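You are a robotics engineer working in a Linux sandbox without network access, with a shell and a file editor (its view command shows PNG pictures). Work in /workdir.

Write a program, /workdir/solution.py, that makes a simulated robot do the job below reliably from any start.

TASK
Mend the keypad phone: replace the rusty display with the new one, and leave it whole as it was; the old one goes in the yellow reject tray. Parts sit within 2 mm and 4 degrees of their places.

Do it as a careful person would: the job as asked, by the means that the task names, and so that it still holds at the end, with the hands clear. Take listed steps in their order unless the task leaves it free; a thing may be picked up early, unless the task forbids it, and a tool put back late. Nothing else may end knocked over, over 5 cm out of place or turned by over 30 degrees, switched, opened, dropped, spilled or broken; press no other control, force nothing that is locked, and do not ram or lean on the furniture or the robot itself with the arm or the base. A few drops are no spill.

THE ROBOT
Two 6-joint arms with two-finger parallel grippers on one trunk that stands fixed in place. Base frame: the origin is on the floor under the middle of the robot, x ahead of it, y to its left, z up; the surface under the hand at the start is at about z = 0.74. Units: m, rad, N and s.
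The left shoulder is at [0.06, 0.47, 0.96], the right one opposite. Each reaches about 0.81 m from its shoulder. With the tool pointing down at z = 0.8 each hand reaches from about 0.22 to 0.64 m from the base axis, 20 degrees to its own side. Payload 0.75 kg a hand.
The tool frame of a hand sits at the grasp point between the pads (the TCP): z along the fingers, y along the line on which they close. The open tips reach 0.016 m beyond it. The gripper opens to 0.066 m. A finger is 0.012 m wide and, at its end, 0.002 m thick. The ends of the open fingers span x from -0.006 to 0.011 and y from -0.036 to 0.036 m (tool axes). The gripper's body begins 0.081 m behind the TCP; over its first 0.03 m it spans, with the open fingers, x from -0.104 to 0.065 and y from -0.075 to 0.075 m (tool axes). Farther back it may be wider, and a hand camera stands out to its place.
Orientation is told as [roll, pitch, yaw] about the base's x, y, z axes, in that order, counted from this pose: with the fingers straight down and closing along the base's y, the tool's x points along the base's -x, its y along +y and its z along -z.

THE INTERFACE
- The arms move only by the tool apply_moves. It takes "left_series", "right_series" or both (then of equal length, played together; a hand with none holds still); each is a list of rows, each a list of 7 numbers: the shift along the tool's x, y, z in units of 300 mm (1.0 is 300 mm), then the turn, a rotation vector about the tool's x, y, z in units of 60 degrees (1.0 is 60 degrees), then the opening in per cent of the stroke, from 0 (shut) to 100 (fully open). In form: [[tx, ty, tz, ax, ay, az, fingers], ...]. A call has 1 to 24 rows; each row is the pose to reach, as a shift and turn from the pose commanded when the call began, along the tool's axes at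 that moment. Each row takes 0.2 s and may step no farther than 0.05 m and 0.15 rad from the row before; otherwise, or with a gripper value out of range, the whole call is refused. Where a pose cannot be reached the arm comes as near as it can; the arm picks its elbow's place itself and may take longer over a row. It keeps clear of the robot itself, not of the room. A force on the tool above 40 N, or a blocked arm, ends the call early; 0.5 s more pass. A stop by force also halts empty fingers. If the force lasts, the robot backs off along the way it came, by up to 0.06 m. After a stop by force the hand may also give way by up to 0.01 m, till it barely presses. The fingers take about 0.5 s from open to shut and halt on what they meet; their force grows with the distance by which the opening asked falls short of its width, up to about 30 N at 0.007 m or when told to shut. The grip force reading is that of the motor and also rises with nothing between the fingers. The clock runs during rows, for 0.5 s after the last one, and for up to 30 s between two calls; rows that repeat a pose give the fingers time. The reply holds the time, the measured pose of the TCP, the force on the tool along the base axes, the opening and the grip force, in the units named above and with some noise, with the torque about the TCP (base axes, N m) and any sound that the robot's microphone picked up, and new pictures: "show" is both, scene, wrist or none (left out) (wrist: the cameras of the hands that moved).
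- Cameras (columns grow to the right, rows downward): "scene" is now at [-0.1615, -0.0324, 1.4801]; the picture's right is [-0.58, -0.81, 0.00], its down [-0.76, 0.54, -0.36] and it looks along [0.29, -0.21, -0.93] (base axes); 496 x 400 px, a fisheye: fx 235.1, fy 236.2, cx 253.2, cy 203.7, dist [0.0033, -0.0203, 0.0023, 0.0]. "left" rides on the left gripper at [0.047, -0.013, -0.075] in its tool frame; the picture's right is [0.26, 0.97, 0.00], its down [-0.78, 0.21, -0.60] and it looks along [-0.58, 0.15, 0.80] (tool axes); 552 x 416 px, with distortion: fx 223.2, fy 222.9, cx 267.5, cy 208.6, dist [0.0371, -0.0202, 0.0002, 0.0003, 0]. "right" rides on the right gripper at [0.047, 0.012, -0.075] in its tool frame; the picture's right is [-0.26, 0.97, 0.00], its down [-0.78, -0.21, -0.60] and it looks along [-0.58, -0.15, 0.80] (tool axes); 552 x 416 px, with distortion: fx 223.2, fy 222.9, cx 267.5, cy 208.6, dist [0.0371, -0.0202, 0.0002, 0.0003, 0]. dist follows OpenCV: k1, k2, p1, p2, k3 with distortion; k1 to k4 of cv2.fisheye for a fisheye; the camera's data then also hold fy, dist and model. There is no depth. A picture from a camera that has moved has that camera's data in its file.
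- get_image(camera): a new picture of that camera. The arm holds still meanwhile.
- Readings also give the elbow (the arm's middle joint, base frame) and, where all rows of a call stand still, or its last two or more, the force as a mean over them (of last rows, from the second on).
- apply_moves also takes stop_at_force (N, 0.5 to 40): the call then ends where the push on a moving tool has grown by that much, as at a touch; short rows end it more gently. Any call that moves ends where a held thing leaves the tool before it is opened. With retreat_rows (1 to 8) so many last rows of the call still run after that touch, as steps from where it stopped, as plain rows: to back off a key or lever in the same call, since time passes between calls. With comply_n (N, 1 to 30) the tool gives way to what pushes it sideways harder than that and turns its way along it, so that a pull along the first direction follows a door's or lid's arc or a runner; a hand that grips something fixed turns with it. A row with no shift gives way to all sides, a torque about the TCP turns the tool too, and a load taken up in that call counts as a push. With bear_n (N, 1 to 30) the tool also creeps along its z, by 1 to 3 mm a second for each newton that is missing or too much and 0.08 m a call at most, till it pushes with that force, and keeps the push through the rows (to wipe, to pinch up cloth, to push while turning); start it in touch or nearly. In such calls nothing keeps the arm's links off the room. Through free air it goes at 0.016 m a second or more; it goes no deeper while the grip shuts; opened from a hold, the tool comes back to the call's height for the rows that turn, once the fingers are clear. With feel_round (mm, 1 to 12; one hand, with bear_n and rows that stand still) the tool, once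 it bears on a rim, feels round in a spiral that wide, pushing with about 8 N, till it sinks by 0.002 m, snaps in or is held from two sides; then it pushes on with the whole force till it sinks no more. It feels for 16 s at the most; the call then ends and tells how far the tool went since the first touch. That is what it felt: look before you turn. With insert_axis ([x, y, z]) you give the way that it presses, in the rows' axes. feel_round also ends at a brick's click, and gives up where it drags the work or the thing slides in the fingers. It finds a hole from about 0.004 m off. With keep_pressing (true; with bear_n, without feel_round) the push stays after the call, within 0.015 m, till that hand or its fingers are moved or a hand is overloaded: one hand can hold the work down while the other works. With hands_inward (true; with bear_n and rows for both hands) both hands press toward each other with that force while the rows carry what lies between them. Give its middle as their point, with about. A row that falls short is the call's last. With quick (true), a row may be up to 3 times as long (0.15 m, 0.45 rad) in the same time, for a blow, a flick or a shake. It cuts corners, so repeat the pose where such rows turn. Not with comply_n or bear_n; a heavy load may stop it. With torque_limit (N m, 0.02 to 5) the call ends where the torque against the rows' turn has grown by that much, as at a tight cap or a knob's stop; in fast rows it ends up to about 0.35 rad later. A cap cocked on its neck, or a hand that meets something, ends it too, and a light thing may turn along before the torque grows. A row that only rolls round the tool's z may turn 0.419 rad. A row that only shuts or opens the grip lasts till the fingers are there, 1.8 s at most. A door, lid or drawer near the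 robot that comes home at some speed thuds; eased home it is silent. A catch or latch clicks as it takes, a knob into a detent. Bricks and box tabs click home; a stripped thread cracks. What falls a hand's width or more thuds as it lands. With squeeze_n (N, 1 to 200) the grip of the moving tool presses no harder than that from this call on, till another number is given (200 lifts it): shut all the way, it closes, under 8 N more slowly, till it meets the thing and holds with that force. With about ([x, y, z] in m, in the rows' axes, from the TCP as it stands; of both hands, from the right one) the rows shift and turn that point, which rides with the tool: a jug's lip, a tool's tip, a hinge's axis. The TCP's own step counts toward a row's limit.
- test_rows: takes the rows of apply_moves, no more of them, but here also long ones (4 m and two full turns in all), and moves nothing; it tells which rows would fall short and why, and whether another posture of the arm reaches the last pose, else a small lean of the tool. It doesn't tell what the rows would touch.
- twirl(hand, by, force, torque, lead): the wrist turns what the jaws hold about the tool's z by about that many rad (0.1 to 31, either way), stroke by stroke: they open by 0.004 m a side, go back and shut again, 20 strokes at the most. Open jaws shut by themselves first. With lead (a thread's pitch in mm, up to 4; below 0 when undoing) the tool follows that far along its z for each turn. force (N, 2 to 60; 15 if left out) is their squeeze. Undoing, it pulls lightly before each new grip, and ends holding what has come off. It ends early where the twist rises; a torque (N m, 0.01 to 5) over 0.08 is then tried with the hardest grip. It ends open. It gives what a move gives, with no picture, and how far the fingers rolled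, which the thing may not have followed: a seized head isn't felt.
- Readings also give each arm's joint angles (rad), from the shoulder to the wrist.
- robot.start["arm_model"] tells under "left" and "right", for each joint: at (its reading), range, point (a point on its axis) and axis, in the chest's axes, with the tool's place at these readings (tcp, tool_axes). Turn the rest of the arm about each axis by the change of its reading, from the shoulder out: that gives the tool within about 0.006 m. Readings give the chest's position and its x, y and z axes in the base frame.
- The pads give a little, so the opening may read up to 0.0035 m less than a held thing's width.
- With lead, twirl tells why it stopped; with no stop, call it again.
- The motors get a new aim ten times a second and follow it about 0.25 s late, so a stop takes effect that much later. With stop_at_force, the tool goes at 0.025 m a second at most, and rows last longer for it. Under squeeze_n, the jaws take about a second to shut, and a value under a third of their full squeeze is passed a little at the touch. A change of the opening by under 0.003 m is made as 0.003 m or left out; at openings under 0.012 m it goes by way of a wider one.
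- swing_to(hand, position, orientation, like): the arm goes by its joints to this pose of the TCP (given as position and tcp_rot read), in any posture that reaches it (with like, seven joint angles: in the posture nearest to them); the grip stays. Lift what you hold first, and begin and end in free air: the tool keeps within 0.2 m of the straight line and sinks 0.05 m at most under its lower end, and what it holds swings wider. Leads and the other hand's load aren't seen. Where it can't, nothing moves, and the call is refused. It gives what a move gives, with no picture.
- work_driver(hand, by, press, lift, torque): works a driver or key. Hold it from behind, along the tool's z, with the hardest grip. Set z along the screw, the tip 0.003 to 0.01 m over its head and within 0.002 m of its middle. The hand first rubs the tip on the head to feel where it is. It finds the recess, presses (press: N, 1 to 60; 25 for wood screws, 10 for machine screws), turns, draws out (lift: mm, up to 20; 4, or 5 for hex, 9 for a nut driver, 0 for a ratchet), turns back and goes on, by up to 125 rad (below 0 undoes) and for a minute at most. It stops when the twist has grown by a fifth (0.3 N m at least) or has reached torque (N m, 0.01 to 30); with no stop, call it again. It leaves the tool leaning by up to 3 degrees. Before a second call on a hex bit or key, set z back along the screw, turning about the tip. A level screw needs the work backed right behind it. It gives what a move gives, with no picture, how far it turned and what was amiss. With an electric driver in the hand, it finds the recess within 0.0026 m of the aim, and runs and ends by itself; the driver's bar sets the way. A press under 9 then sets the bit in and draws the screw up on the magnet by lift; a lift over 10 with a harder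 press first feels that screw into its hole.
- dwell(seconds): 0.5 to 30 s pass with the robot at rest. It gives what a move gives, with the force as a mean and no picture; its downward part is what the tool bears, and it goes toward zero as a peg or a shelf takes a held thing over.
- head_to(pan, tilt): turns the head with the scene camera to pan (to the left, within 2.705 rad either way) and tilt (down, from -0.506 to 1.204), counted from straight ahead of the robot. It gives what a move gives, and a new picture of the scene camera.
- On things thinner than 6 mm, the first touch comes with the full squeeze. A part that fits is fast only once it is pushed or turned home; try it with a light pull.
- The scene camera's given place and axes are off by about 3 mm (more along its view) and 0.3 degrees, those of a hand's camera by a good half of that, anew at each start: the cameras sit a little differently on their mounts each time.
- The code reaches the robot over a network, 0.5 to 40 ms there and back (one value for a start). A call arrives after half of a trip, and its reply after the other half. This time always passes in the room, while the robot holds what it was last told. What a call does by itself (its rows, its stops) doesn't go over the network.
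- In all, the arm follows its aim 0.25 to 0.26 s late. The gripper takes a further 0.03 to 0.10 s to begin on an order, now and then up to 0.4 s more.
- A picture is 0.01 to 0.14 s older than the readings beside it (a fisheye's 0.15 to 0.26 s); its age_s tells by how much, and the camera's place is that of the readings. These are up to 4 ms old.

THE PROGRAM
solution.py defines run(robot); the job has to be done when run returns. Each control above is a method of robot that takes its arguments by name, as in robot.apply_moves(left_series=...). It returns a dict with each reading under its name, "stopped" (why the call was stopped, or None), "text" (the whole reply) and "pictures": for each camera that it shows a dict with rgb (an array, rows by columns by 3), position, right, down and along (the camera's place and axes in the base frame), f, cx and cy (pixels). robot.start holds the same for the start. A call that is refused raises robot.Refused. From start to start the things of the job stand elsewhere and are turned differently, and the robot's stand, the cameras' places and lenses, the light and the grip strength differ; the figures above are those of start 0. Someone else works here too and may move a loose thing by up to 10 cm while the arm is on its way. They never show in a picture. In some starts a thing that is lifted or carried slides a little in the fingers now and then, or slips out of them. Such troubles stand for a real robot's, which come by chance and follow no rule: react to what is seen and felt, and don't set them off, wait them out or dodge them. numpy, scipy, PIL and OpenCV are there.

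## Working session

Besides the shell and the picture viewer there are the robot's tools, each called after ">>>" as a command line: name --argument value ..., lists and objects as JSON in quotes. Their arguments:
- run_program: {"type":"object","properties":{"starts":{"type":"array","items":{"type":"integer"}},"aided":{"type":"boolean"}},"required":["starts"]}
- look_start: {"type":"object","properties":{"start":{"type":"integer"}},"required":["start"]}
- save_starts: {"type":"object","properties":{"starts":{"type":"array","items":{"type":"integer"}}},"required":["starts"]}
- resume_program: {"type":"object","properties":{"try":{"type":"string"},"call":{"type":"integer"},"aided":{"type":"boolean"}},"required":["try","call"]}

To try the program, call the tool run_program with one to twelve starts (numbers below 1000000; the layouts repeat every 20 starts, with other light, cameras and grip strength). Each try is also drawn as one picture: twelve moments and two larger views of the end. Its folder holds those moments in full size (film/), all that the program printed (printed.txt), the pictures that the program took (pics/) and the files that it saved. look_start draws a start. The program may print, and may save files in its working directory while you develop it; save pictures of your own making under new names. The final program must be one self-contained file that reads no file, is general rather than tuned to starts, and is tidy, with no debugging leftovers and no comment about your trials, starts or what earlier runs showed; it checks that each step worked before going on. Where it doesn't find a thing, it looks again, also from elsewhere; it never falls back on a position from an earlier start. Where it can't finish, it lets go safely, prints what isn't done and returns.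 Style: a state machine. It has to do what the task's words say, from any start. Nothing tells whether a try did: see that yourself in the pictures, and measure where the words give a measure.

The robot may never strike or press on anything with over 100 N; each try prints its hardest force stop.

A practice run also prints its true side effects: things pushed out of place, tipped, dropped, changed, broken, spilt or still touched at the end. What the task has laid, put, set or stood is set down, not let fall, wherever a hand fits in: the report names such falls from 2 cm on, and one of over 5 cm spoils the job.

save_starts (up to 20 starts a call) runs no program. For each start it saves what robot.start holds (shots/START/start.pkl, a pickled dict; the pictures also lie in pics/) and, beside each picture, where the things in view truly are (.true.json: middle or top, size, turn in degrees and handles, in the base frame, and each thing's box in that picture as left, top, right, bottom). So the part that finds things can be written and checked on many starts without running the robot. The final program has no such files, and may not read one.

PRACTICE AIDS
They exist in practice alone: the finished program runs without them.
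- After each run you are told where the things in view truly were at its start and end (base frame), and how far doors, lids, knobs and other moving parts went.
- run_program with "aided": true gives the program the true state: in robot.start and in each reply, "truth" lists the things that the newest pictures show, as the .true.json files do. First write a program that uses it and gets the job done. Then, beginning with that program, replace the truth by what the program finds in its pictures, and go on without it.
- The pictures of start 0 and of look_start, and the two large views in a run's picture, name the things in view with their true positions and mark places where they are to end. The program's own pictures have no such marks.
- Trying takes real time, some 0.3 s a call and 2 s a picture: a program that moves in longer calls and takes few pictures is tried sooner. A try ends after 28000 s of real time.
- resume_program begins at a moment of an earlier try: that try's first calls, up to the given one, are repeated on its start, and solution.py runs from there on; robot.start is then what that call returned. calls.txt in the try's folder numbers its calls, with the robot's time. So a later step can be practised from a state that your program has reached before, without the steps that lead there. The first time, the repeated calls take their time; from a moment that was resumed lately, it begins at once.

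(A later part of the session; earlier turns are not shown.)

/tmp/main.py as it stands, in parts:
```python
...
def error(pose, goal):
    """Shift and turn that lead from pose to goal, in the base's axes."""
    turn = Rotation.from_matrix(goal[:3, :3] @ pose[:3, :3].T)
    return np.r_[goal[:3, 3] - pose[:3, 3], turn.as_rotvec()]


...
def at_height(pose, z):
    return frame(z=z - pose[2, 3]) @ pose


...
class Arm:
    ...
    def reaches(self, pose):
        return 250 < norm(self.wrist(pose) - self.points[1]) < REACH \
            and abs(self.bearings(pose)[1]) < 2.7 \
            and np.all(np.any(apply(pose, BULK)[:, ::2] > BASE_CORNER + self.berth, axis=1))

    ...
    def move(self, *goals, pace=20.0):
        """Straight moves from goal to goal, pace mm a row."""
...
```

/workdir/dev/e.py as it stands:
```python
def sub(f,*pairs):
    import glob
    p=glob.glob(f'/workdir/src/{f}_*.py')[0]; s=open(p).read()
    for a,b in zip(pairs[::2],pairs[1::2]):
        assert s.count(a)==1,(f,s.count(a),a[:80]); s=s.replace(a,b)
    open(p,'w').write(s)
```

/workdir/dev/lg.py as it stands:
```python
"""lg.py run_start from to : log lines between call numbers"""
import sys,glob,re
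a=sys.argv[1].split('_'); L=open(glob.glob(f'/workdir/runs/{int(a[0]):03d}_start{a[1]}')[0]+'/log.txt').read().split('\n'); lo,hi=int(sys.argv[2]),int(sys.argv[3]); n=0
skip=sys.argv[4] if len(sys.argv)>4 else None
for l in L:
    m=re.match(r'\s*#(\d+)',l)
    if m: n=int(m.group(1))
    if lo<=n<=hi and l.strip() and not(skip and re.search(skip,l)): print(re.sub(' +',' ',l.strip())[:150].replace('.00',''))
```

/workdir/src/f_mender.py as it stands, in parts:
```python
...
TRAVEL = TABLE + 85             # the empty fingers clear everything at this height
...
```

```bash
cd /workdir; sed -n 400,770p src/f_mender.py
```

```text
        run = (length - width) / 2 * np.c_[np.cos(spots[:, 2]), np.sin(spots[:, 2])]
        cells = np.rint([(spots[:, :2] + end * run) / MAP_CELL for end in (-1, 0, 1)]).astype(int)
        room = room[cells[..., 0] + MAP_SIZE, cells[..., 1] + MAP_SIZE].min(axis=0) - width / 2
        awkward = 6 * np.abs(spots[:, 2]) + norm(spots[:, :2], axis=1) / 10
        order = np.argsort(awkward - np.minimum(room, 26))
        return [MAP @ frame(x, y, yaw=yaw) for x, y, yaw in spots[order[room[order] > 2]][:900]]

    def free_grasps(self, pose):
        """Costs and makeshift grasps with room for the fingers, were the part in this pose."""
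        part, found = self.part, []
        for grasp in part.makeshifts(pose):
            hand, span, bite = pose @ grasp, part.span(grasp), part.bite(grasp)
            if slope(hand) > 0.6 or not self.arm.reaches(hand):
                continue
            rises = np.outer(np.arange(0, bite - 0.7, 0.6), way_in(grasp))
            points = apply(grasp, np.r_[hand_points(span), hand_points(span + part.play + 1)])
            free = rises[self.gaps(apply(pose, points + rises[:, None]), pose).min(axis=1) > 0]
            if len(free):
                shallow = 7 / min(bite - norm(free[0]), 4) ** 2
                tilted = 2 * slope(hand) + 2 * slope(grasp)
                turned = 0.3 * abs(heading(hand)) + 0.15 * abs(heading(grasp))
                cost = shallow + tilted + turned + norm(grasp[:2, 3]) / 30
                found.append((cost, frame(*free[0]) @ grasp))
        return found

    def free_pushes(self):
        """Costs, first poses and shifts of the shut fingers for pushing the part.

        Where it cannot slide, a short push beside its middle may still turn it.
        """
        part, found = self.part, []
        for (way, spots), length in product(part.edges_to_push(), PUSH_LENGTHS):
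            end, blocked = frame(*length * way) @ part.pose, not self.slides(length * way)
            beyond = apply(end, part.corners)[:, 0].max() - self.jig.pose[0, 3]
            if end[0, 3] < TABLE_EDGE + 25 or beyond > 118 or (blocked and length > RUN_UP):
                continue
            outlook = self.outlook(way, length) + 1 + way[0] + length / 80 + 3 * blocked
            shift = (RUN_UP + length) * way
            for aside, spot in zip(PUSH_POINTS, spots):
                if aside or not blocked:
                    found += [(outlook + cost + 2 * abs(aside), inv(part.pose) @ start, shift)
                              for cost, start in self.push_starts(spot - RUN_UP * way, shift)]
        return found

    def slides(self, shift):
        """Whether nothing stands in the part's way, were it shifted so."""
        part, across = self.part, np.linspace(-0.45, 0.45, 7)
        under = apply(part.pose, np.array(list(product(across, across, (0,)))) * part.size)
        snug = min(self.gaps(under, part.pose).min(), 0)
        return self.gaps(swept(under, shift), frame(*shift) @ part.pose).min() > snug - 1.5

    def outlook(self, way, length):
        """The cost of gripping the part after a push; one that stands on edge is to topple."""
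        part = self.part
        facing = way @ part.pose[:3, 2]
        if slope(part.pose) > 1.1 and abs(facing) > 0.7:
            return 3 + abs(length - 40) / 10 + 3 * ((facing > 0) != part.overturned)
        grasps = self.free_grasps(frame(*length * way) @ part.pose)
        return min([14] + [cost for cost, _ in grasps])

    def push_starts(self, spot, shift):
        """Costs and poses under a spot from which the shut fingers are free to shift so."""
        fingertips = hand_points(0)
        for roll, lean in product((0, -0.3, 0.3), (0, 0.25, 0.45, -0.3)):
            for depth in (7, 5, 3.5, 2.5, 1.5, 0.7):
                start = frame(*(spot + (0, 0, TIP * abs(np.sin(lean)) - depth)), roll, -lean)
                gaps = self.gaps(swept(apply(start, fingertips), shift), self.part.pose)
                if gaps.min() > 0 and all(map(self.arm.reaches, (start, frame(*shift) @ start))):
                    grounded = frame(z=-2.5 if gaps[0].min() < 2 else 0) @ start
                    yield 2 / depth + 2 * slope(start), grounded
                    break

    # -- looking

    def overview(self):
        """The head camera's view, with the arms out of the way."""
        if self.arm:
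            self.park(self.arm)
        picture = self.robot.get_image(camera="scene")["pictures"]["scene"]
        view = View(picture, camera_pose(picture))
        rgb = cv2.GaussianBlur(np.log(view.laid_on(MAP, MAP_SIZE, MAP_CELL)[0] + 20), (0, 0), 1)
        self.bare = norm(np.gradient(rgb, axis=(0, 1)), axis=(0, 3)) < 0.04
        return view

    def guesses(self, thing):
        """Where to look, and how well the thing has to show there.

        First where it last was, then round there, then where the head's camera hints, then all
        over the work area.
        """
        if thing.pose is not None:
            last = thing.pose
            yield last, FOUND
            for aside in ((0, 0, 0), (0, 100, -50), (0, -100, -50), (-60, 0, -50)):
                yield from ((pose, SURE) for pose in self.scan(thing, *last[:2, 3], aside))
        view, tried = self.without_others(self.overview(), thing), []
        for _, pose in thing.hints(view, thing.attitudes(WORK)[0], 420, 4, 8):
            if len(tried) < 7 and self.at_work(pose) \
                    and all(norm((pose - other)[:2, 3]) > 40 for other in tried):
                tried.append(pose)
                yield pose, SURE
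        x, y = (WORK if self.jig.lost else self.jig.pose)[:2, 3]
        for ahead, aside in product((0, -110, 90), (0, 150, -150, 280, -280)):
            yield from ((pose, SURE) for pose in self.scan(thing, x + ahead, y + aside)
                        if self.at_work(pose))

    def at_work(self, pose):
        """Whether a pose is in the work area round the jig; other people's things are beyond."""
        x, y = (pose - (WORK if self.jig.lost else self.jig.pose))[:2, 3]
        return x < 130 and abs(y) < 345

    def scan(self, thing, x, y, aside=(0, 0, 0)):
        """Searches a wide stretch of the table from high up; gives the pose found, if any."""
        stances = [frame(*aside) @ frame(x - back, y, TABLE + 150, pitch=-back / 400)
                   for back in (40, 80, 120)]
        for stance, arm in product(stances, self.nearest(stances[0])):
            if arm.reaches(stance):
                view = self.without_others(self.view_from(arm, stance), thing)
                radius = 90 if any(aside) else 140
                if thing.search(view, frame(x, y, TABLE), self.blockers(thing), radius):
                    yield thing.pose
                return

    def nearest(self, pose):
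        """The arms, the one that is best placed for this pose first."""
        return sorted(self.arms, key=lambda arm: arm.distance(pose) - 100 * (arm is self.arm))

    def view_from(self, arm, stance):
        self.take_over(arm)
        self.travel(stance)
        if arm.opening < 40:
            arm.set_opening(STROKE)
        return arm.view()

    def without_others(self, view, thing):
        """The view with the parts hidden that are known to lie elsewhere."""
        for part in self.parts:
            if part is not thing and not part.lost and part not in self.inside:
                view.hide(apply(part.pose, part.body.edges[:, POINT]))
        return view

    def find(self, thing):
        """Looks here and there till a hand's camera shows the thing."""
        last = thing.pose
        for guess, needed in self.guesses(thing):
            for arm in self.nearest(guess):
                if self.inspect(arm, thing, guess) and thing.score > needed:
                    return
        thing.pose, thing.score = last, 0.0
        raise Trouble(f"cannot find the {thing.name}")

    def inspect(self, arm, thing, guess):
        """Looks at a place from above; tells whether the thing is there."""
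        for _ in range(3):
            level = flat(guess, guess[2, 3])
            aside = frame(*70 * guess[:2, 2] * (slope(guess) > 1))
            stances = (aside @ level @ frame(yaw=yaw) @ frame(pitch=-lean) @ thing.stance
                       for yaw in (0, np.pi, -0.5, 0.5, -1.5, 1.5) for lean in LEANS)
            stance = next(filter(arm.reaches, stances), None)
            if stance is None:
                return False
            view = self.view_from(arm, stance)
            if not thing.search(view, guess, self.blockers(thing)):
                return False
            moved, guess = offset(level, flat(thing.pose, level[2, 3])), thing.pose
            if norm(moved[:2]) < 20 and abs(moved[5]) < 0.3:
                break
        return self.calibrate(arm, thing, view)

    def calibrate(self, arm, thing, view):
        """Trims the arm's readings by a thing just seen; tells whether that is still in sight."""
        seen = thing.pose
        if thing is self.jig:
            thing.pose, arm.levelled = arm.level(thing.pose, TABLE), True
        elif not arm.levelled and not thing.handled and thing.score > SURE:
            thing.pose = arm.level(thing.pose, thing.pose[2, 3])
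        if not arm.squared and thing in self.parts and thing.score > SURE:
            start, before = arm.pose, thing.pose
            steps = [frame(x, y * arm.sign) for x, y in ((0, 45), (0, -45), (-32, 32), (32, 32))]
            shown = [len(view.visible(thing.body, inv(step) @ seen)) * arm.reaches(step @ start)
                     for step in steps]
            arm.move(steps[np.minimum(shown, 100).argmax()] @ start)
            if not self.follow(arm.view(), thing, 30):
                return False
            thing.pose = arm.square((arm.pose - start)[:3, 3], before, thing.pose)
        return True

    def part_solids(self, but=None):
        """The solids and poses of the parts whose places are known."""
        return [(part.body.solids, self.jig.pose @ part.seat if part in self.inside else part.pose)
                for part in self.parts
                if part is not but and (part in self.inside or part.pose is not None)]

    def blockers(self, thing):
        """What may hide the jig, the rails or the tray: the parts, with a margin."""
        if isinstance(thing, Part):
            return []
        return [(solids + (-2, 2, -2, 2, 0, 0), pose) for solids, pose in self.part_solids()]

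    def follow(self, view, thing, radius):
        """Finds the thing in this view, where it should be or else within this radius."""
        blockers = self.blockers(thing)
        return thing.track(view, blockers) or thing.search(view, thing.pose, blockers, radius)

    def watch(self, thing):
        """Takes a picture and brings the thing's pose up to date, and that of a held part."""
        view, part = self.arm.view(), self.part
        if self.grip is not None:
            part.pose = self.arm.pose @ self.grip
            if not part.track(view, []) and thing is self.jig:
                raise Trouble("it has shifted in the fingers")
            self.grip = inv(self.arm.pose) @ part.pose
            if thing is part:
                return
        if not self.follow(view, thing, 30):
            raise Trouble(f"lost sight of the {thing.name}")

    # -- moving

    def park(self, arm):
        if arm is self.arm:
            arm.move(at_height(arm.pose, max(TRAVEL + 30, arm.pose[2, 3])))
            self.arm = None
        arm.swing(frame(300, 400 * arm.sign, 960))

    def take_over(self, arm):
        """Makes this the arm that works; the other one gets out of its way."""
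        if self.arm is not arm:
            if self.arm:
                self.park(self.arm)
            self.arm = arm

    def travel(self, goal):
        """Moves the hand to a pose by a way that clears everything."""
        arm = self.arm
        if norm((goal - arm.pose)[:2, 3]) > 40:
            for pose in (arm.pose, goal):
                if pose[2, 3] < TRAVEL - 10:
                    arm.move(at_height(pose, TRAVEL))
        arm.move(goal)

    def seize(self, grasp):
        """Leads the fingers round the part by sight and shuts them on it."""
        arm, part = self.arm, self.part
        self.span, body, part.handled = part.span(grasp), part.body, True
        self.failures.append(part.pose @ grasp)
        arm.set_opening(self.span + part.play)
        self.travel(part.pose @ frame(*30 * way_in(grasp)) @ grasp)
        for height in (part.size[2] - grasp[2, 3] + self.span / 2 * abs(grasp[2, 1]) + 7, 3.5):
            self.watch(part)
            if part.body is not body or norm(offset(arm.pose, part.pose @ grasp)[3:]) > 0.3:
                raise Trouble("it lies otherwise than it seemed")
            arm.move(part.pose @ frame(*height * way_in(grasp)) @ grasp, pace=5)
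        miss = np.full(6, np.inf)
        for leeway in np.linspace(1.2, 3, 12):
            self.watch(part)
            before, miss = miss, offset(part.pose @ grasp, arm.pose)
            if norm(miss[:3] / [1.5, 0.8, 0.5]) < leeway or arm.force[2] > 5:
                break
            stalled = miss[2] > 0.5 and abs(miss[2] - before[2]) < 0.15
            (arm.move if stalled else arm.steer)(part.pose @ grasp)
        reached = grasp @ frame(miss[0], 0, miss[2], pitch=miss[4])
        if part.bite(reached) < 0.4:
            raise Trouble("the fingers do not get round it")
        arm.set_opening(0)
        if not self.holds():
            raise Trouble("the fingers did not close on it")
        self.grip = inv(reached)
        self.watch(part)
        self.inside.discard(part)
        if self.heard("pop") and self.place is self.jig:
            self.sprung = any(other.snaps for other in self.inside)
        self.sounds.clear()

    def lift(self):
        """Draws the held part up out of whatever holds it, and out from under the phone."""
        arm, start = self.arm, self.arm.pose
        _, y, z = (inv(self.jig.pose) @ start @ self.grip)[:3, 3]
        away = frame(*self.jig.pose[:3, 1] * np.sign(y) * (12 if abs(y) < 70 and z < 22 else 0))
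        arm.move(frame(z=5) @ start, pace=2)
        for force in (5, 8, 12, 16, 22):
            if arm.pose[2, 3] > start[2, 3] + 1.5:
                break
            arm.push(force)
        else:
            raise Trouble("it does not come off")
        arm.move(away @ arm.pose, away @ frame(z=self.part.guide + 8) @ start, pace=3)
        self.failures.clear()

    def carry(self, goal):
        """Brings the held part over a goal, low but clear of everything."""
        for pose in (self.arm.pose @ self.grip, goal):
            self.arm.move(flat(pose, self.part.clear) @ inv(self.grip), pace=15)

    def touch_down(self, pose, depth=14):
        """Lowers the hand to about this pose, till it bears on something."""
        arm = self.arm
        arm.move(frame(z=9) @ pose, pace=6)
        for height in np.arange(7, -depth, -1.5):
            arm.steer(frame(z=height) @ pose)
            if arm.force[2] > 4 or arm.pose[2, 3] > pose[2, 3] + height + 2.5:
                break

    def seat_miss(self):
        """Looks, and tells how far the held part is off its seat."""
        self.watch(self.jig)
        return offset(self.jig.pose @ self.part.seat, self.part.pose)

    def over_seat(self, height):
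        return self.jig.pose @ self.part.seat @ frame(z=height) @ inv(self.grip)

    def hover(self, height):
        """Brings the held part square over its seat."""
        for _ in range(6):
            self.arm.move(self.over_seat(height + 6), self.over_seat(height), pace=3.5)
            miss = self.seat_miss() - [0, 0, height, 0, 0, 0]
            if np.all(np.abs(miss) < [1.2, 1.2, 1.5, 0.015, 0.015, 0.005]):
                break

    def glide(self):
        """Steers the held part down while it is square; tells whether it sank onto its seat."""
        arm, part = self.arm, self.part
        miss = self.seat_miss()
        height = miss[2]
        for _ in range(40):
            square = norm(miss[:2]) < 0.6 or miss[2] < 0.7 * part.sunk
            height = min(height, miss[2] + 0.5) - 1.3 if square else miss[2] - 0.3
            arm.steer(self.over_seat(height))
            miss = self.seat_miss()
            if arm.force[2] > 5 or height < min(miss[2] - 3, 0):
                break
        if miss[2] > part.sunk + 1.5:
            return False
        arm.push(-4)
        self.watch(self.jig)
        aside, above = part.misfit(self.jig.pose @ part.seat)
        return aside < part.leeway and above < part.sunk

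    def push_home(self, part, x):
        """Presses on a part in the phone with the shut fingertips; tells whether it snapped in."""
        arm = self.arm
        spots = [frame(x, 0, part.size[2], pitch=-lean) for lean in LEANS]
        spot = next((spot for spot in spots if arm.reaches(part.pose @ spot)), spots[0])
        arm.set_opening(0)
        self.travel(frame(z=20) @ part.pose @ spot)
        self.watch(part)
        self.touch_down(part.pose @ spot)
        for force in (10, 14, 18, 22, 26):
            if not self.heard("snap"):
                arm.push(-force)
        arm.move(frame(z=20) @ arm.pose, pace=6)
        return self.heard("snap")

    def release(self):
        """Opens the fingers and takes them up and away."""
        arm, part = self.arm, self.part
        if self.grip is not None:
            part.pose, self.grip = arm.pose @ self.grip, None
        arm.set_opening(self.span + part.play)
        arm.move(frame(z=25) @ arm.pose, pace=6)


def run(robot):
    Mender(robot).run()
```

```bash
cd /workdir; ls runs | tail -8; python3 dev/lg.py 55_103 300 465 '^\s*(move|steer|open|seen|--|level|square)' | cut -c1-170 | head -120
```

```text
053_start108
053_start109
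054_start103
055_start0
055_start103
055_start2
055_start4
055_start7
#301 new display NO 0/0 n0 T[ 199 -143] z740 y4 t0
#301 new display NO 0/0 n0 T[ 199 -143] z740 y4 t0
#304 new display NO 0/0 n0 T[ 199 -143] z740 y4 t0
#304 new display NO 0/0 n0 T[ 199 -143] z740 y4 t0
#310 new display NO 0/0 n0 T[ 199 -143] z740 y4 t0
#310 new display NO 0/0 n0 T[ 199 -143] z740 y4 t0
#313 new display NO 0/0 n0 T[ 199 -143] z740 y4 t0
#313 new display NO 0/0 n0 T[ 199 -143] z740 y4 t0
#319 new display NO 0/0 n0 T[ 199 -143] z740 y4 t0
#319 new display NO 0/0 n0 T[ 199 -143] z740 y4 t0
#323 new display NO 0/0 n0 T[ 199 -143] z740 y4 t0
#323 new display NO 0/0 n0 T[ 199 -143] z740 y4 t0
#325 new display NO 0/0 n0 T[ 199 -143] z740 y4 t0
#325 new display NO 0/0 n0 T[ 199 -143] z740 y4 t0
#327 new display NO 0/0 n0 T[ 199 -143] z740 y4 t0
#327 new display NO 0/0 n0 T[ 199 -143] z740 y4 t0
#331 new display NO 0/0 n0
#331 new display NO 0.76/55/0.6 n1 [397.93 62.61 764.31 | 1389 -365 2290]
#335 new display NO 0/0 n0
#335 new display NO 0/0 n0
#337 new display ok 0.89/165/0.8 n1 [204.38 -151.94 736.68 | 14 58 36] T[ 199 -143] z740 y4 t0
#337 new display ok 0.89/165/0.8 n1 [204.38 -151.94 736.68 | 14 58 36] T[ 199 -143] z740 y4 t0
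#340 new display NO 0/0 n0 T[ 199 -143] z740 y4 t0
#340 new display NO 0/0 n0 T[ 199 -143] z740 y4 t0
#343 new display ok 0.79/183/0.7 n3 [203.21 -150.61 737.42 | -0 11 23] T[ 199 -143] z740 y4 t0
#343 new display ok 0.79/183/0.7 n6 [203.21 -150.61 737.42 | -0 11 23] T[ 199 -143] z740 y4 t0
#346 new display NO 0/0 n0 T[ 199 -143] z740 y4 t0
#346 new display NO 0/0 n0 T[ 199 -143] z740 y4 t0
#349 new display NO 0/0 n0 T[ 199 -143] z740 y4 t0
#349 new display NO 0/0 n0 T[ 199 -143] z740 y4 t0
#353 new display^ NO 0.78/50/0.6 n4 [283.17 56.21 755.53 | 96 -57 -1507] T[ 199 -143] z740 y4 t0
#353 new display^ NO 0.78/50/0.6 n4 [283.17 56.21 755.53 | 96 -57 -1507] T[ 199 -143] z740 y4 t0
#357 new display NO 0/0 n0
#357 new display NO 0/0 n0
#359 new display NO 0/0 n0
#359 new display NO 0/0 n0
#361 new display NO 0/0 n0
#361 new display NO 0/0 n0
#365 new display NO 0/0 n0
#365 new display NO 0/0 n0
#369 new display NO 0/0 n0
#369 new display NO 0/0 n0
PRINT new display to jig: cannot find the new display
#369 == recover new display > jig
#372 == look new display > jig
#375 new display NO 0/0 n0 T[ 199 -143] z740 y4 t0
#375 new display NO 0/0 n0 T[ 199 -143] z740 y4 t0
#381 new display NO 0/0 n0 T[ 199 -143] z740 y4 t0
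#381 new display NO 0/0 n0 T[ 199 -143] z740 y4 t0
#385 new display NO 0/0 n0 T[ 199 -143] z740 y4 t0
#385 new display NO 0/0 n0 T[ 199 -143] z740 y4 t0
#387 new display NO 0/0 n0 T[ 199 -143] z740 y4 t0
#387 new display NO 0/0 n0 T[ 199 -143] z740 y4 t0
#389 new display ok 0.91/145/0.8 n3 [203.83 -152.84 736.95 | 3 25 37] T[ 199 -143] z740 y4 t0
#392 new display NO 0/0 n0 T[ 199 -143] z740 y4 t0
#392 new display NO 0/0 n0 T[ 199 -143] z740 y4 t0
#395 new display NO 0/0 n0 T[ 199 -143] z740 y4 t0
#395 new display NO 0/0 n0 T[ 199 -143] z740 y4 t0
#401 new display NO 0/0 n0 T[ 199 -143] z740 y4 t0
#401 new display NO 0/0 n0 T[ 199 -143] z740 y4 t0
#404 new display NO 0/0 n0 T[ 199 -143] z740 y4 t0
#404 new display NO 0/0 n0 T[ 199 -143] z740 y4 t0
#410 new display NO 0/0 n0 T[ 199 -143] z740 y4 t0
#410 new display NO 0/0 n0 T[ 199 -143] z740 y4 t0
#414 new display NO 0/0 n0 T[ 199 -143] z740 y4 t0
#414 new display NO 0/0 n0 T[ 199 -143] z740 y4 t0
#416 new display NO 0/0 n0 T[ 199 -143] z740 y4 t0
#416 new display NO 0/0 n0 T[ 199 -143] z740 y4 t0
#418 new display NO 0/0 n0 T[ 199 -143] z740 y4 t0
#418 new display NO 0/0 n0 T[ 199 -143] z740 y4 t0
#422 new display NO 0/0 n0
#422 new display NO 0.72/46/0.5 n1 [398.02 64.23 763.71 | 1459 -382 2257]
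#426 new display NO 0/0 n0
#426 new display NO 0/0 n0
#428 new display ok 0.90/160/0.8 n1 [203.89 -151.90 737.03 | 8 70 34] T[ 199 -143] z740 y4 t0
#428 new display ok 0.90/160/0.8 n1 [203.89 -151.90 737.03 | 8 70 34] T[ 199 -143] z740 y4 t0
#431 new display NO 0/0 n0 T[ 199 -143] z740 y4 t0
#431 new display NO 0/0 n0 T[ 199 -143] z740 y4 t0
#434 new display ok 0.88/183/0.8 n3 [203.34 -150.94 736.81 | 5 2 24] T[ 199 -143] z740 y4 t0
#434 new display ok 0.88/183/0.8 n6 [203.34 -150.94 736.81 | 5 2 24] T[ 199 -143] z740 y4 t0
#437 new display NO 0/0 n0
#437 new display NO 0/0 n0
#440 new display NO 0/0 n0 T[ 199 -143] z740 y4 t0
#440 new display NO 0/0 n0 T[ 199 -143] z740 y4 t0
#444 new display^ NO 0.78/49/0.6 n4 [278.55 57.27 767.99 | -59 -64 1628] T[ 199 -143] z740 y4 t0
#444 new display^ NO 0.78/49/0.6 n4 [278.55 57.27 767.99 | -59 -64 1628] T[ 199 -143] z740 y4 t0
#448 new display NO 0/0 n0
#448 new display NO 0/0 n0
#450 new display NO 0/0 n0
#450 new display NO 0/0 n0
#452 new display NO 0/0 n0
#452 new display NO 0/0 n0
#456 new display NO 0/0 n0
#456 new display NO 0/0 n0
#460 new display NO 0/0 n0
#460 new display NO 0/0 n0
PRINT new display to jig: cannot find the new display
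#460 == recover new display > jig
#463 == look new display > jig
```

```bash
cd /workdir; python3 dev/lg.py 55_0 310 420 '^\s*(move|steer|open|seen|--|level|square)' | cut -c1-170 | head -90
```

```text
#312 new display NO 0/0 n0 T[193 -92] z740 y14 t0
#312 new display NO 0/0 n0 T[193 -92] z740 y14 t0
#318 new display NO 0/0 n0
#318 new display NO 0/0 n0
#322 new display NO 0/0 n0
#322 new display NO 0/0 n0
#324 new display NO 0/0 n0
#324 new display NO 0/0 n0
#326 new display NO 0/0 n0
#326 new display NO 0/0 n0
#330 new display NO 0/0 n0
#330 new display NO 0/0 n0
#334 new display NO 0/0 n0
#334 new display NO 0/0 n0
#336 new display ok 0.82/141/0.6 n1 [193.48 -98.70 738.98 | 7 61 233] T[193 -92] z740 y14 t0
#336 new display ok 0.82/141/0.6 n1 [193.48 -98.70 738.98 | 7 61 233] T[193 -92] z740 y14 t0
#339 new display ok 0.96/187/0.8 n8 [192.76 -99.35 740.69 | -6 8 231] T[193 -92] z740 y14 t0
#339 == salvage new display > jig
grasps 2 3.1 b3.4 [9 0 2.54 | 0 500 0] 4.3 b3.4 [9 -0 2.54 | 777 -0 3044]
#340 == rescue new display > jig
PRINT new display to jig: the right arm stopped: out of reach
#342 == recover new display > jig
#345 == look new display > jig
#347 new display ok 0.96/187/0.8 n9 [192.62 -99.47 740.49 | 1 7 229] T[193 -92] z740 y14 t0
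#347 == salvage new display > jig
grasps 1 3.1 b3.4 [9 0 2.54 | 0 500 0]
pushes 0
#348 == rescue new display > jig
PRINT new display to jig: the right arm stopped: out of reach
#350 == recover new display > jig
#353 == look new display > jig
#355 new display ok 0.99/187/0.9 n7 [193.40 -99.32 741.23 | -17 -5 230] T[193 -92] z740 y14 t0
#355 == salvage new display > jig
grasps 1 3.0 b3.4 [9 0 2.54 | 0 500 0]
pushes 0
#356 == rescue new display > jig
PRINT new display to jig: the right arm stopped: out of reach
#358 == recover new display > jig
#361 == look new display > jig
#363 new display ok 0.99/187/0.9 n8 [193.13 -99.17 741.16 | -22 -7 233] T[193 -92] z740 y14 t0
#363 == salvage new display > jig
grasps 1 3.0 b3.4 [9 0 2.54 | 0 500 0]
pushes 0
#364 == rescue new display > jig
PRINT new display to jig: the right arm stopped: out of reach
#366 == recover new display > jig
#369 == look new display > jig
#371 new display ok 0.98/187/0.9 n8 [192.34 -99.17 740.42 | -4 -6 231] T[193 -92] z740 y14 t0
#371 == salvage new display > jig
grasps 0
pushes 0
#372 == pick new display > jig
PRINT new display to jig: no arm reaches
#376 == recover new display > jig
#376 == look new display > jig
#381 new display ok 0.98/187/0.9 n6 [192.97 -99.09 741.28 | -28 -11 234] T[193 -92] z740 y14 t0
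#381 == salvage new display > jig
grasps 0
pushes 0
#382 == pick new display > jig
PRINT new display to jig: no arm reaches
#386 == recover new display > jig
#386 == look new display > jig
#391 new display ok 0.98/187/0.9 n7 [192.74 -99.21 740.74 | -15 -7 232] T[193 -92] z740 y14 t0
#391 == salvage new display > jig
grasps 0
pushes 0
#392 == pick new display > jig
PRINT new display to jig: no arm reaches
#396 == recover new display > jig
#396 == look new display > jig
#401 new display ok 0.97/187/0.9 n5 [192.41 -99.36 740.53 | -18 -5 232] T[193 -92] z740 y14 t0
#401 == salvage new display > jig
grasps 0
pushes 0
#402 == pick new display > jig
PRINT new display to jig: no arm reaches
#406 == recover new display > jig
#406 == look new display > jig
#411 new display ok 0.97/187/0.9 n6 [192.65 -99.27 740.45 | -17 -4 233] T[193 -92] z740 y14 t0
#411 == salvage new display > jig
grasps 0
pushes 0
#412 == pick new display > jig
PRINT new display to jig: no arm reaches
#416 == recover new display > jig
#416 == finish new display > jig
PRINT not done: new display to jig
PRINT not done: board to jig
PRINT not done: chassis to jig
```

```bash
cd /workdir; python3 dev/lg.py 55_103 333 347 'zzzz' | cut -c1-170 | head -40; python3 dev/lg.py 55_0 336 366 'zzzz' | cut -c1-170 | head -70; ls runs/055_start0 | head; sed -n 340,343p runs/055_start0/calls.txt | cut -c1-700
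```

```text
#335 new display NO 0/0 n0
#335 new display NO 0/0 n0
move [-1.27 -0.49 0.78 | 0 -1 -1] f [-1.1 -2.6 -0.4]
#337 new display ok 0.89/165/0.8 n1 [204.38 -151.94 736.68 | 14 58 36] T[ 199 -143] z740 y4 t0
#337 new display ok 0.89/165/0.8 n1 [204.38 -151.94 736.68 | 14 58 36] T[ 199 -143] z740 y4 t0
move [0.70 -0.09 1.38 | 3 -2 -0] f [ 0. -0.9 1.1]
move [-0.59 -0.47 -0.50 | -1 -0 -3] f [-0.6 0.6 1.5]
#340 new display NO 0/0 n0 T[ 199 -143] z740 y4 t0
#340 new display NO 0/0 n0 T[ 199 -143] z740 y4 t0
move [-0.16 0.30 -0.01 | -3 3 -0] f [-0.4 -0.2 -2.6]
move [0.10 -0.61 -1.17 | -0 2 5] f [-1. -4.9 -0.8]
#343 new display ok 0.79/183/0.7 n3 [203.21 -150.61 737.42 | -0 11 23] T[ 199 -143] z740 y4 t0
#343 new display ok 0.79/183/0.7 n6 [203.21 -150.61 737.42 | -0 11 23] T[ 199 -143] z740 y4 t0
move [1.79 0.05 1.01 | 2 -3 -0] f [ 1. 2.4 -0.7]
move [0.91 -0.40 0.71 | -0 -3 -1] f [-0.1 0.1 1.1]
#346 new display NO 0/0 n0 T[ 199 -143] z740 y4 t0
#346 new display NO 0/0 n0 T[ 199 -143] z740 y4 t0
move [-1.10 -1.58 0.47 | -1 2 3] f [-0.8 -0.6 -1.8]
move [-0.44 0.48 0.66 | 5 -3 0] f [ 1. 2.3 -0.4]
#336 new display ok 0.82/141/0.6 n1 [193.48 -98.70 738.98 | 7 61 233] T[193 -92] z740 y14 t0
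#336 new display ok 0.82/141/0.6 n1 [193.48 -98.70 738.98 | 7 61 233] T[193 -92] z740 y14 t0
move [0.68 -0.60 -0.49 | -4 1 -1] f [-0.9 -2. -0.8]
#339 new display ok 0.96/187/0.8 n8 [192.76 -99.35 740.69 | -6 8 231] T[193 -92] z740 y14 t0
#339 == salvage new display > jig
grasps 2 3.1 b3.4 [9 0 2.54 | 0 500 0] 4.3 b3.4 [9 -0 2.54 | 777 -0 3044]
#340 == rescue new display > jig
open 44.99999999999999 -> 44.9 [215.07 -94.15 783.62 | -292 -43 -2891] f [-1.2 -1.9 -0.7]
PRINT new display to jig: the right arm stopped: out of reach
#342 == recover new display > jig
-- release
open 44.99999999999999 -> 44.8 [215.54 -94.22 787.25 | 24 -26 2602] f [ 1.2 0.2 -1.7]
move [-2.09 7.60 12.14 | 28 -16 -6] f [ 0.8 1.1 -1.7]
#345 == look new display > jig
move [0.31 -1.14 -0.02 | -0 -5 -4] f [-1.4 -2.4 0.2]
#347 new display ok 0.96/187/0.8 n9 [192.62 -99.47 740.49 | 1 7 229] T[193 -92] z740 y14 t0
#347 == salvage new display > jig
grasps 1 3.1 b3.4 [9 0 2.54 | 0 500 0]
pushes 0
#348 == rescue new display > jig
open 44.99999999999999 -> 44.9 [216.83 -94.81 785.19 | -358 -47 -2896] f [-0.3 -0.6 0.5]
PRINT new display to jig: the right arm stopped: out of reach
#350 == recover new display > jig
-- release
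open 44.99999999999999 -> 44.8 [216.45 -95.42 786.54 | 45 -25 2521] f [ 1.8 0.3 -1.6]
move [-1.82 6.81 10.51 | 23 -13 -5] f [ 1.4 0. -3.3]
#353 == look new display > jig
move [0.70 -1.13 -1.01 | -3 -3 2] f [-1.3 -2.7 1.4]
#355 new display ok 0.99/187/0.9 n7 [193.40 -99.32 741.23 | -17 -5 230] T[193 -92] z740 y14 t0
#355 == salvage new display > jig
grasps 1 3.0 b3.4 [9 0 2.54 | 0 500 0]
pushes 0
#356 == rescue new display > jig
open 44.99999999999999 -> 44.9 [218.92 -94.34 782.64 | -432 -57 -2882] f [-0.3 -1. 0.6]
PRINT new display to jig: the right arm stopped: out of reach
#358 == recover new display > jig
-- release
open 44.99999999999999 -> 44.8 [218.01 -94.18 787.24 | 64 -54 2428] f [ 2.7 0.5 -2.1]
move [-3.29 7.20 12.27 | 28 -15 2] f [ 1.1 -0.2 -3. ]
#361 == look new display > jig
move [0.10 -0.72 -0.40 | -3 -1 -1] f [-1.4 -1.5 0.6]
#363 new display ok 0.99/187/0.9 n8 [193.13 -99.17 741.16 | -22 -7 233] T[193 -92] z740 y14 t0
#363 == salvage new display > jig
grasps 1 3.0 b3.4 [9 0 2.54 | 0 500 0]
pushes 0
#364 == rescue new display > jig
open 44.99999999999999 -> 44.9 [219.20 -93.54 784.09 | -435 -57 -2884] f [ 0.1 -0.5 -0.5]
PRINT new display to jig: the right arm stopped: out of reach
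#366 == recover new display > jig
-- release
open 44.99999999999999 -> 44.8 [217.75 -92.98 787.49 | 68 -56 2426] f [ 1.7 1.2 -1.7]
move [-2.71 6.83 12.39 | 30 -16 -8] f [ 0.8 -0.2 -1.4]
calls.txt
film
film.png
log.txt
mot.pkl
pics
printed.txt
rec.pkl
solution.py
340 472.4 s get_image
341 473.7 s apply_moves
342 477.0 s apply_moves
343 478.4 s apply_moves
```

```bash
cd /workdir; cat dev/ov.py; python3 dev/ov.py x 55_103:337 55_103:340 55_103:343 55_103:346 55_0:339 55_0:347
```

```text
import sys; sys.path.insert(0,'/workdir/dev')
from dv import *
BODY={'jig':JIG,'rails':RAILS,'reject tray':TRAY,'cover':COVER,'battery':BATTERY,'chassis':CHASSIS,'board':BOARD,'rusty display':DISPLAY,'new display':DISPLAY}
def rundir(r):
    a=str(r).split('_'); return glob.glob(f'/workdir/runs/{int(a[0]):03d}_'+(f'start{a[1]}' if a[1:] else '*'))[0]
def recs(r): return pickle.load(open(rundir(r)+'/rec.pkl','rb'))
def files(r): return sorted([f for f in glob.glob(rundir(r)+'/pics/*.png') if '/000_' not in f],key=lambda f:int(f.split('/')[-1].split('_')[0]))
def viewof(r,e):
    rgb=cv2.imread(files(r)[e['k']-1])[...,::-1].copy()
    v=View({**e['pic'],'rgb':rgb},e['cam'])
    for s in (-1,1): v.hide(apply(e['hand'],finger_hull(e['width'],s)))
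    return v
def overlay(r,n,R=None,zoom=1,crop=None,plain=False):
    R=R or recs(r); es=[e for e in R if e['n']>=n]; es=[e for e in es if e['n']==es[0]['n']]
    im=draw(viewof(r,es[0]),[] if plain else [(e.get('body',BODY[e['name']]),e['pose'],e['blockers']) for e in es],zoom,mask=False)
    if crop: im=np.ascontiguousarray(im[int(crop[2]*zoom):int(crop[3]*zoom),int(crop[0]*zoom):int(crop[1]*zoom)])
    cv2.putText(im,f"{r}#{es[0]['n']} "+' '.join(f"{e['name']} {e['score']:.2f}" for e in es),(4,14),0,.45,(255,255,0),1,cv2.LINE_AA)
    return im
if __name__=='__main__':
    a=sys.argv[1:]; z='-z' in a; p='-p' in a; a=[x for x in a if x[0]!='-']; ims=[]
    for x in a[1:]:
        r,n=x.split(':') if ':' in x else (a[0],x)
        ims.append(overlay(r,int(n),zoom=2 if z else 1,crop=(120,400,0,280) if z else None,plain=p))
    show(ims,min(len(ims),3))
```

View /workdir/pics/v.png

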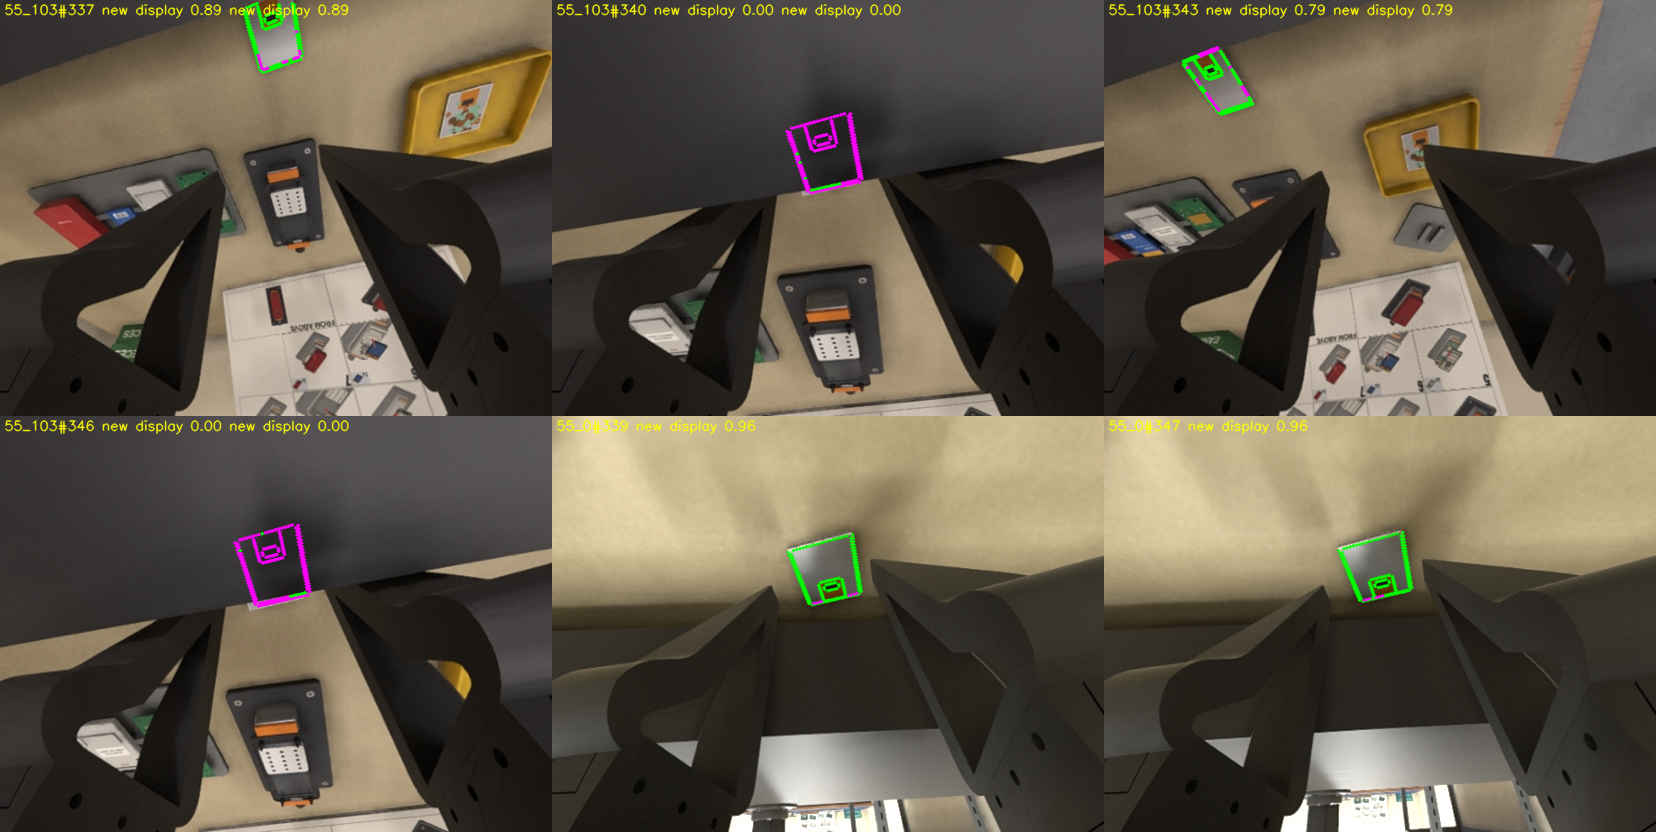

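```bash
cd /workdir; cat src/e_things.py
```

```text
# ---------------------------------------------------------------- things

KEPT, FOUND, SURE = 0.6, 0.7, 0.8   # scores for following a thing, finding it, and trusting it
LEVEL = np.eye(4)
# By how much a thing may have moved between two pictures.
SMALL_JUMPS = [LEVEL, *(frame(**{axis: sign * size}) for sign in (-1, 1)
                        for axis, size in (("x", 4), ("y", 3), ("yaw", 0.07)))]
WIDE_JUMPS = [frame(x, y) for x, y in product((-8, 0, 8), repeat=2) if x or y]
TIPPINGS = [frame(pitch=sign * angle) for sign in (-1, 1) for angle in (0.12, 0.23, 0.34)]
PUSH_POINTS = (0, -0.5, 0.5, -0.85, 0.85)       # along a side, from its middle


class Thing:
    """Something whose pose is followed from picture to picture."""

    swing = np.pi / 2           # how far it may be turned from a guess and still look different
    doubt = spread(4, 0.05)     # of a pose that a sweep suggests
    leaps = WIDE_JUMPS          # tried where small jumps do not find it

    def __init__(self, name, body, kept=KEPT):
        self.name, self.body, self.kept = name, body, kept
        self.extent = extent = norm(body.edges[:, :2], axis=1).max()
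        self.cell = extent / 25
        self.stance = frame(-min(0.45 * extent, 25), 0, min(20 + extent, 100))   # to look from
        self.pose = self.cov = None
        self.sighting = None    # its pose in the frame of the camera that last saw it
        self.score = 0.0
        self.handled = False    # until then it lies level and upright

    @property
    def lost(self):
        return self.score < self.kept

    @property
    def plain(self):
        """Whether it was seen so well that no other attitude has to be tried."""
        return self.score > SURE

    def rank(self, view, fits):
        """The fits that may be the thing, the one that explains most edges first."""
        return sorted(fits, key=lambda fit: fit.count * (0.6 - fit.score))

    def take(self, view, fits):
        """Takes the best of these fits if it is good enough."""
        good = [fit for fit in fits if fit.count >= 25 and fit.score >= self.kept]
        for fit in self.rank(view, good):
            self.body, self.pose, self.cov, self.score = fit[:4]
            self.sighting = inv(view.pose) @ fit.pose
            return True
        self.score = 0.0
        return False

    def attitudes(self, guess):
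        """How it may lie near a guess: groups of (body, floor, tilt), the likeliest first."""
        return [[(self.body, flat(guess, TABLE), LEVEL)]]

    def hints(self, view, group, radius, cell, count):
        """The likeliest bodies and poses for a group of attitudes, best first."""
        hits = [hit for attitude in group
                for hit in view.sweep(*attitude, radius, cell, self.swing, count)]
        return [hit[1:] for hit in sorted(hits, key=lambda hit: -hit[0])]

    def search(self, view, guess, blockers, radius=60, attitudes=None):
        """Finds the thing anywhere round a guess."""
        fits = [view.fit(self.body, guess, self.doubt, blockers, 10)]
        for group in attitudes or self.attitudes(guess):
            fits += [view.fit(body, pose, self.doubt, blockers, 10)
                     for body, pose in self.hints(view, group, radius, self.cell, 2)[:16]]
            good = [fit for fit in fits if fit.score > FOUND and fit.count > 45 and fit.firm > 0.45]
            if self.take(view, good) and self.plain:
                break
        return not self.lost

    def track(self, view, blockers):
        """Finds the thing close to where it should be; one that is out of sight stays put."""
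        if len(view.visible(self.body, self.pose, blockers)) < 30:
            return True
        moved = offset(self.sighting, inv(view.pose) @ self.pose)
        way = min(norm(moved[:3]) + 200 * norm(moved[3:]), 100)
        cov = self.cov + spread(0.15 + 0.03 * way, 0.002 + 0.0002 * way)
        fits = [view.fit(self.body, self.pose, cov, blockers, 3 + 0.07 * way)]
        for jumps, enough in ((SMALL_JUMPS, SURE), (self.leaps, FOUND)):
            if max(fit.score for fit in fits) < enough:
                others = [view.fit(self.body, self.pose @ jump, cov + spread(2, 0.04), blockers)
                          for jump in jumps]
                fits += [fit for fit in others if fit.score > fits[0].score + 0.08]
        return self.take(view, fits)


class Part(Thing):
    """A part of the phone.

    faces: its shapes upright and overturned; size: length, width and height; seat: its x and
    z in the jig's frame; hold: x and z of the fingertips in its own frame; play: how much
    wider the fingers come over it; guide: how far over its seat it meets its first guide;
    slot: its x and y on the rails; snaps: whether it has to be pressed home.
    """

    swing = np.pi
    doubt = spread(4, 0.2, 0.05)
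    leaps = WIDE_JUMPS + TIPPINGS

    def __init__(self, name, faces, size, seat, hold, play, guide=4, slot=None, snaps=False):
        super().__init__(name, faces[0])
        self.faces, self.size, self.hold, self.play = faces, np.array(size), hold, play
        self.guide, self.snaps = guide, snaps
        self.sunk = min(0.7 * guide, 4)                 # lower than this, its guides hold it
        self.leeway = self.sunk if snaps else 1.6       # how far off its seat it may seem to be
        self.clear = TABLE + seat[1] + guide + 17       # the height at which it is carried
        self.seat, self.slot = frame(seat[0], 0, seat[1]), slot and frame(*slot, 15)
        self.corners = np.array(list(product((-0.5, 0.5), (-0.5, 0.5), (0,)))) * size
        self.short = size[0] + play < STROKE            # the fingers can span its length

    @property
    def overturned(self):
        return self.body is self.faces[1]

    @property
    def plain(self):
        return self.score > 0.9 and not self.overturned

    def take(self, view, fits):
        """An overturned part looks the same both ways round; it keeps the heading that it had."""
        before = LEVEL if self.lost or not self.overturned else self.pose
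        if super().take(view, fits) and self.overturned and self.pose[:3, 0] @ before[:3, 0] < 0:
            self.pose = self.pose @ frame(yaw=np.pi)
            self.sighting = self.sighting @ frame(yaw=np.pi)
            self.cov = self.cov * np.outer(*[(-1, -1, 1, -1, -1, 1)] * 2)
        return not self.lost

    def roll_over(self):
        """Makes its other face the one that is followed."""
        self.body = self.faces[not self.overturned]
        self.pose = self.pose @ frame(z=self.size[2], roll=np.pi)

    def attitudes(self, guess):
        faces = self.faces if self.handled else self.faces[:1]
        angles = np.outer((-1, 1), (0.45, 0.85, 1.25, 1.55)).ravel()
        tilts = [frame(roll=angle) for angle in angles]
        tilts += [frame(pitch=angle) for angle in (angles if self.short else (-0.22, 0.22))]
        level = [(z, LEVEL) for z in (0, 15, self.seat[2, 3])]
        leaning = [(3 + apply(tilt, self.corners)[:, 2].max(), tilt) for tilt in tilts]
        return [[(body, flat(guess, TABLE + z), tilt) for z, tilt in group for body in faces]
                for group in (level, leaning)[:len(faces)]]

    def edges_to_push(self):
        """Level directions to push it in, each with points at the top of the side to push on."""
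        axes = self.pose[:3, :3].T * self.size[:, None] / 2
        middle = apply(self.pose, (0, 0, self.size[2] / 2))
        upright = np.abs(self.pose[2, :3]).argmax()
        top = axes[upright] * np.sign(axes[upright, 2])
        for (along, across), sign in product(permutations({0, 1, 2} - {upright}), (-1, 1)):
            way = sign * axes[along] * (1, 1, 0)
            points = middle + top - sign * axes[along] + np.outer(PUSH_POINTS, axes[across])
            if upright == 2:
                points[:, 2] += 0.4 - relief(self.body.solids, self.pose, points)
            yield way / norm(way), points

    def misfit(self, seat):
        """How far its corners are off this seat at most, sideways and upward."""
        shifts = apply(inv(seat) @ self.pose, self.corners) - self.corners
        return np.abs(shifts[:, :2]).max(), shifts[:, 2].max()

    def grasp(self, lean, x=None, z=None, roll=0.0, yaw=0.0):
        """The hand's pose in the part's frame, its wrist leaning back by so much."""
        x, z = self.hold if x is None else (x, z)
        middle = frame(yaw=yaw) @ frame(x, 0, self.size[2] / 2, roll)
        z += TIP * abs(np.sin(lean)) - self.span(middle) / 2 * abs(np.tan(roll))
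        return middle @ frame(z=z - self.size[2] / 2, pitch=-lean)

    def span(self, grasp):
        """Its width between the fingers."""
        return np.abs(grasp[:3, 1]) @ self.size

    def bite(self, grasp):
        """How far the fingertips reach past the top edges of its sides."""
        across = np.r_[np.abs(grasp[:2, 1]).round(), 0]
        along = (1, 1, 0) - across
        edges = grasp[:3, 3] * along + np.outer((-1, 1), across * (self.size / 2 - 0.6))
        pads = edges + np.outer((-3, 0, 3), along)[:, None]
        edges[:, 2] = 0.4 - np.minimum(relief(self.body.solids, LEVEL, pads).min(axis=0), 0)
        return apply(inv(grasp), edges)[:, 2].min() + TIP * abs(grasp[2, 0])

    def well_held(self, grasp):
        """Whether the fingers reach far enough down to hold it, yet let it sink into its seat."""
        lowest = apply(grasp, hand_points(self.span(grasp)))[:, 2].min()
        return self.bite(grasp) > 1 and lowest > self.hold[1] - 2.2

    def makeshifts(self, pose):
        """Grasps all round it, each with room beside it for another hand."""
        places = (-9, 9) if self.short else range(-48, 49, 6)
        for yaw in np.arange(0, 4, 1 if self.short else 2) * np.pi / 2:
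            tilt = np.arcsin((pose @ frame(yaw=yaw))[2, 1])
            rolls = {np.clip(-share * tilt, -0.4, 0.4).round(1) for share in (0, 0.5, 1)}
            for lean, x, roll in product((0, -0.25, 0.25, -0.5, 0.5), places, rolls):
                yield self.grasp(lean, x, max(self.size[2] - 10, -1.5), roll, yaw)


class Display(Part):
    """One of the two displays, which are told apart by the rust."""

    def __init__(self, name, rusty):
        super().__init__(name, (DISPLAY, DISPLAY_OVER), (46, 38, 4), (21, 29), (0, 1.5), 7, 2.2)
        self.rusty = rusty

    def marks(self, view, pose):
        """Whether the face in this pose shows the orange lead, and whether it shows rust."""
        grid = np.stack(np.meshgrid(np.arange(-20, 21), np.arange(-14, 15), [4]), axis=-1)[:, :, 0]
        red, green, blue = np.moveaxis(view.sample(view.project(apply(pose, grid))), -1, 0)
        tint = (red - green) / (red + green + blue + 30)
        return np.mean(red > 1.6 * blue + 25) > 0.04, np.std(tint[:, 18:39]) > 0.02

    def rank(self, view, fits):
        """Leaves out the fits of the wrong face, and those on the other display's back."""
        kept, others = [], []
        for fit in super().rank(view, fits):
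            lead, rust = self.marks(view, fit.pose)
            if lead != (fit.body is DISPLAY):
                continue
            if lead and rust != self.rusty:
                others.append(fit.pose)
            elif all(norm((fit.pose - pose)[:3, 3]) > 20 for pose in others):
                kept.append(fit)
        return kept
```

```bash
cd /workdir/dev; python3 - <<'E'
from e import sub
sub('f', '''            stance = next(filter(arm.reaches, stances), None)
''','''            stance = next(filter(arm.looks_from, stances), None)
''',
'''        arm = self.arm
        if norm((goal - arm.pose)[:2, 3]) > 40:
            for pose in (arm.pose, goal):
                if pose[2, 3] < TRAVEL - 10:
                    arm.move(at_height(pose, TRAVEL))
        arm.move(goal)
''','''        arm, way = self.arm, error(self.arm.pose, goal)
        if norm(way[:2]) > 40 or abs(way[5]) > 0.6:
            for pose in (arm.pose, goal):
                height = TRAVEL if pose[0, 3] > BASE_CORNER[0] + 60 else BASE_CORNER[1]
                if pose[2, 3] < height - 10:
                    arm.move(at_height(pose, height))
        arm.move(goal)
''')
sub('d','''    def distance(self, pose):
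''','''    def looks_from(self, pose):
        """Whether the arm reaches this pose, with its camera out in front of the robot's base."""
        return self.reaches(pose) and (pose @ self.mount)[0, 3] > BASE_CORNER[0]

    def distance(self, pose):
''')
E
cd ..; cat dev/use.sh; dev/use.sh near; cat solution.py
```

```text
#!/bin/sh
# use.sh plain | log | drop "args"
cd /workdir
case $1 in
plain) python3 -c "import sys; sys.path.insert(0,'dev'); import build; open('solution.py','w').write(build.source())";;
log) printf "import sys; sys.path.insert(0,'/workdir/dev')\nimport hook\ndef run(robot): hook.go(robot)\n" > solution.py;;
drop) printf "import sys; sys.path.insert(0,'/workdir/dev')\nimport hook,drop\ndef run(robot): hook.go(robot,lambda m: drop.prepare(m,$2))\n" > solution.py;;
esac
import sys; sys.path.insert(0,'/workdir/dev')
import hook,near
def run(robot): hook.go(robot,near.prepare)
```

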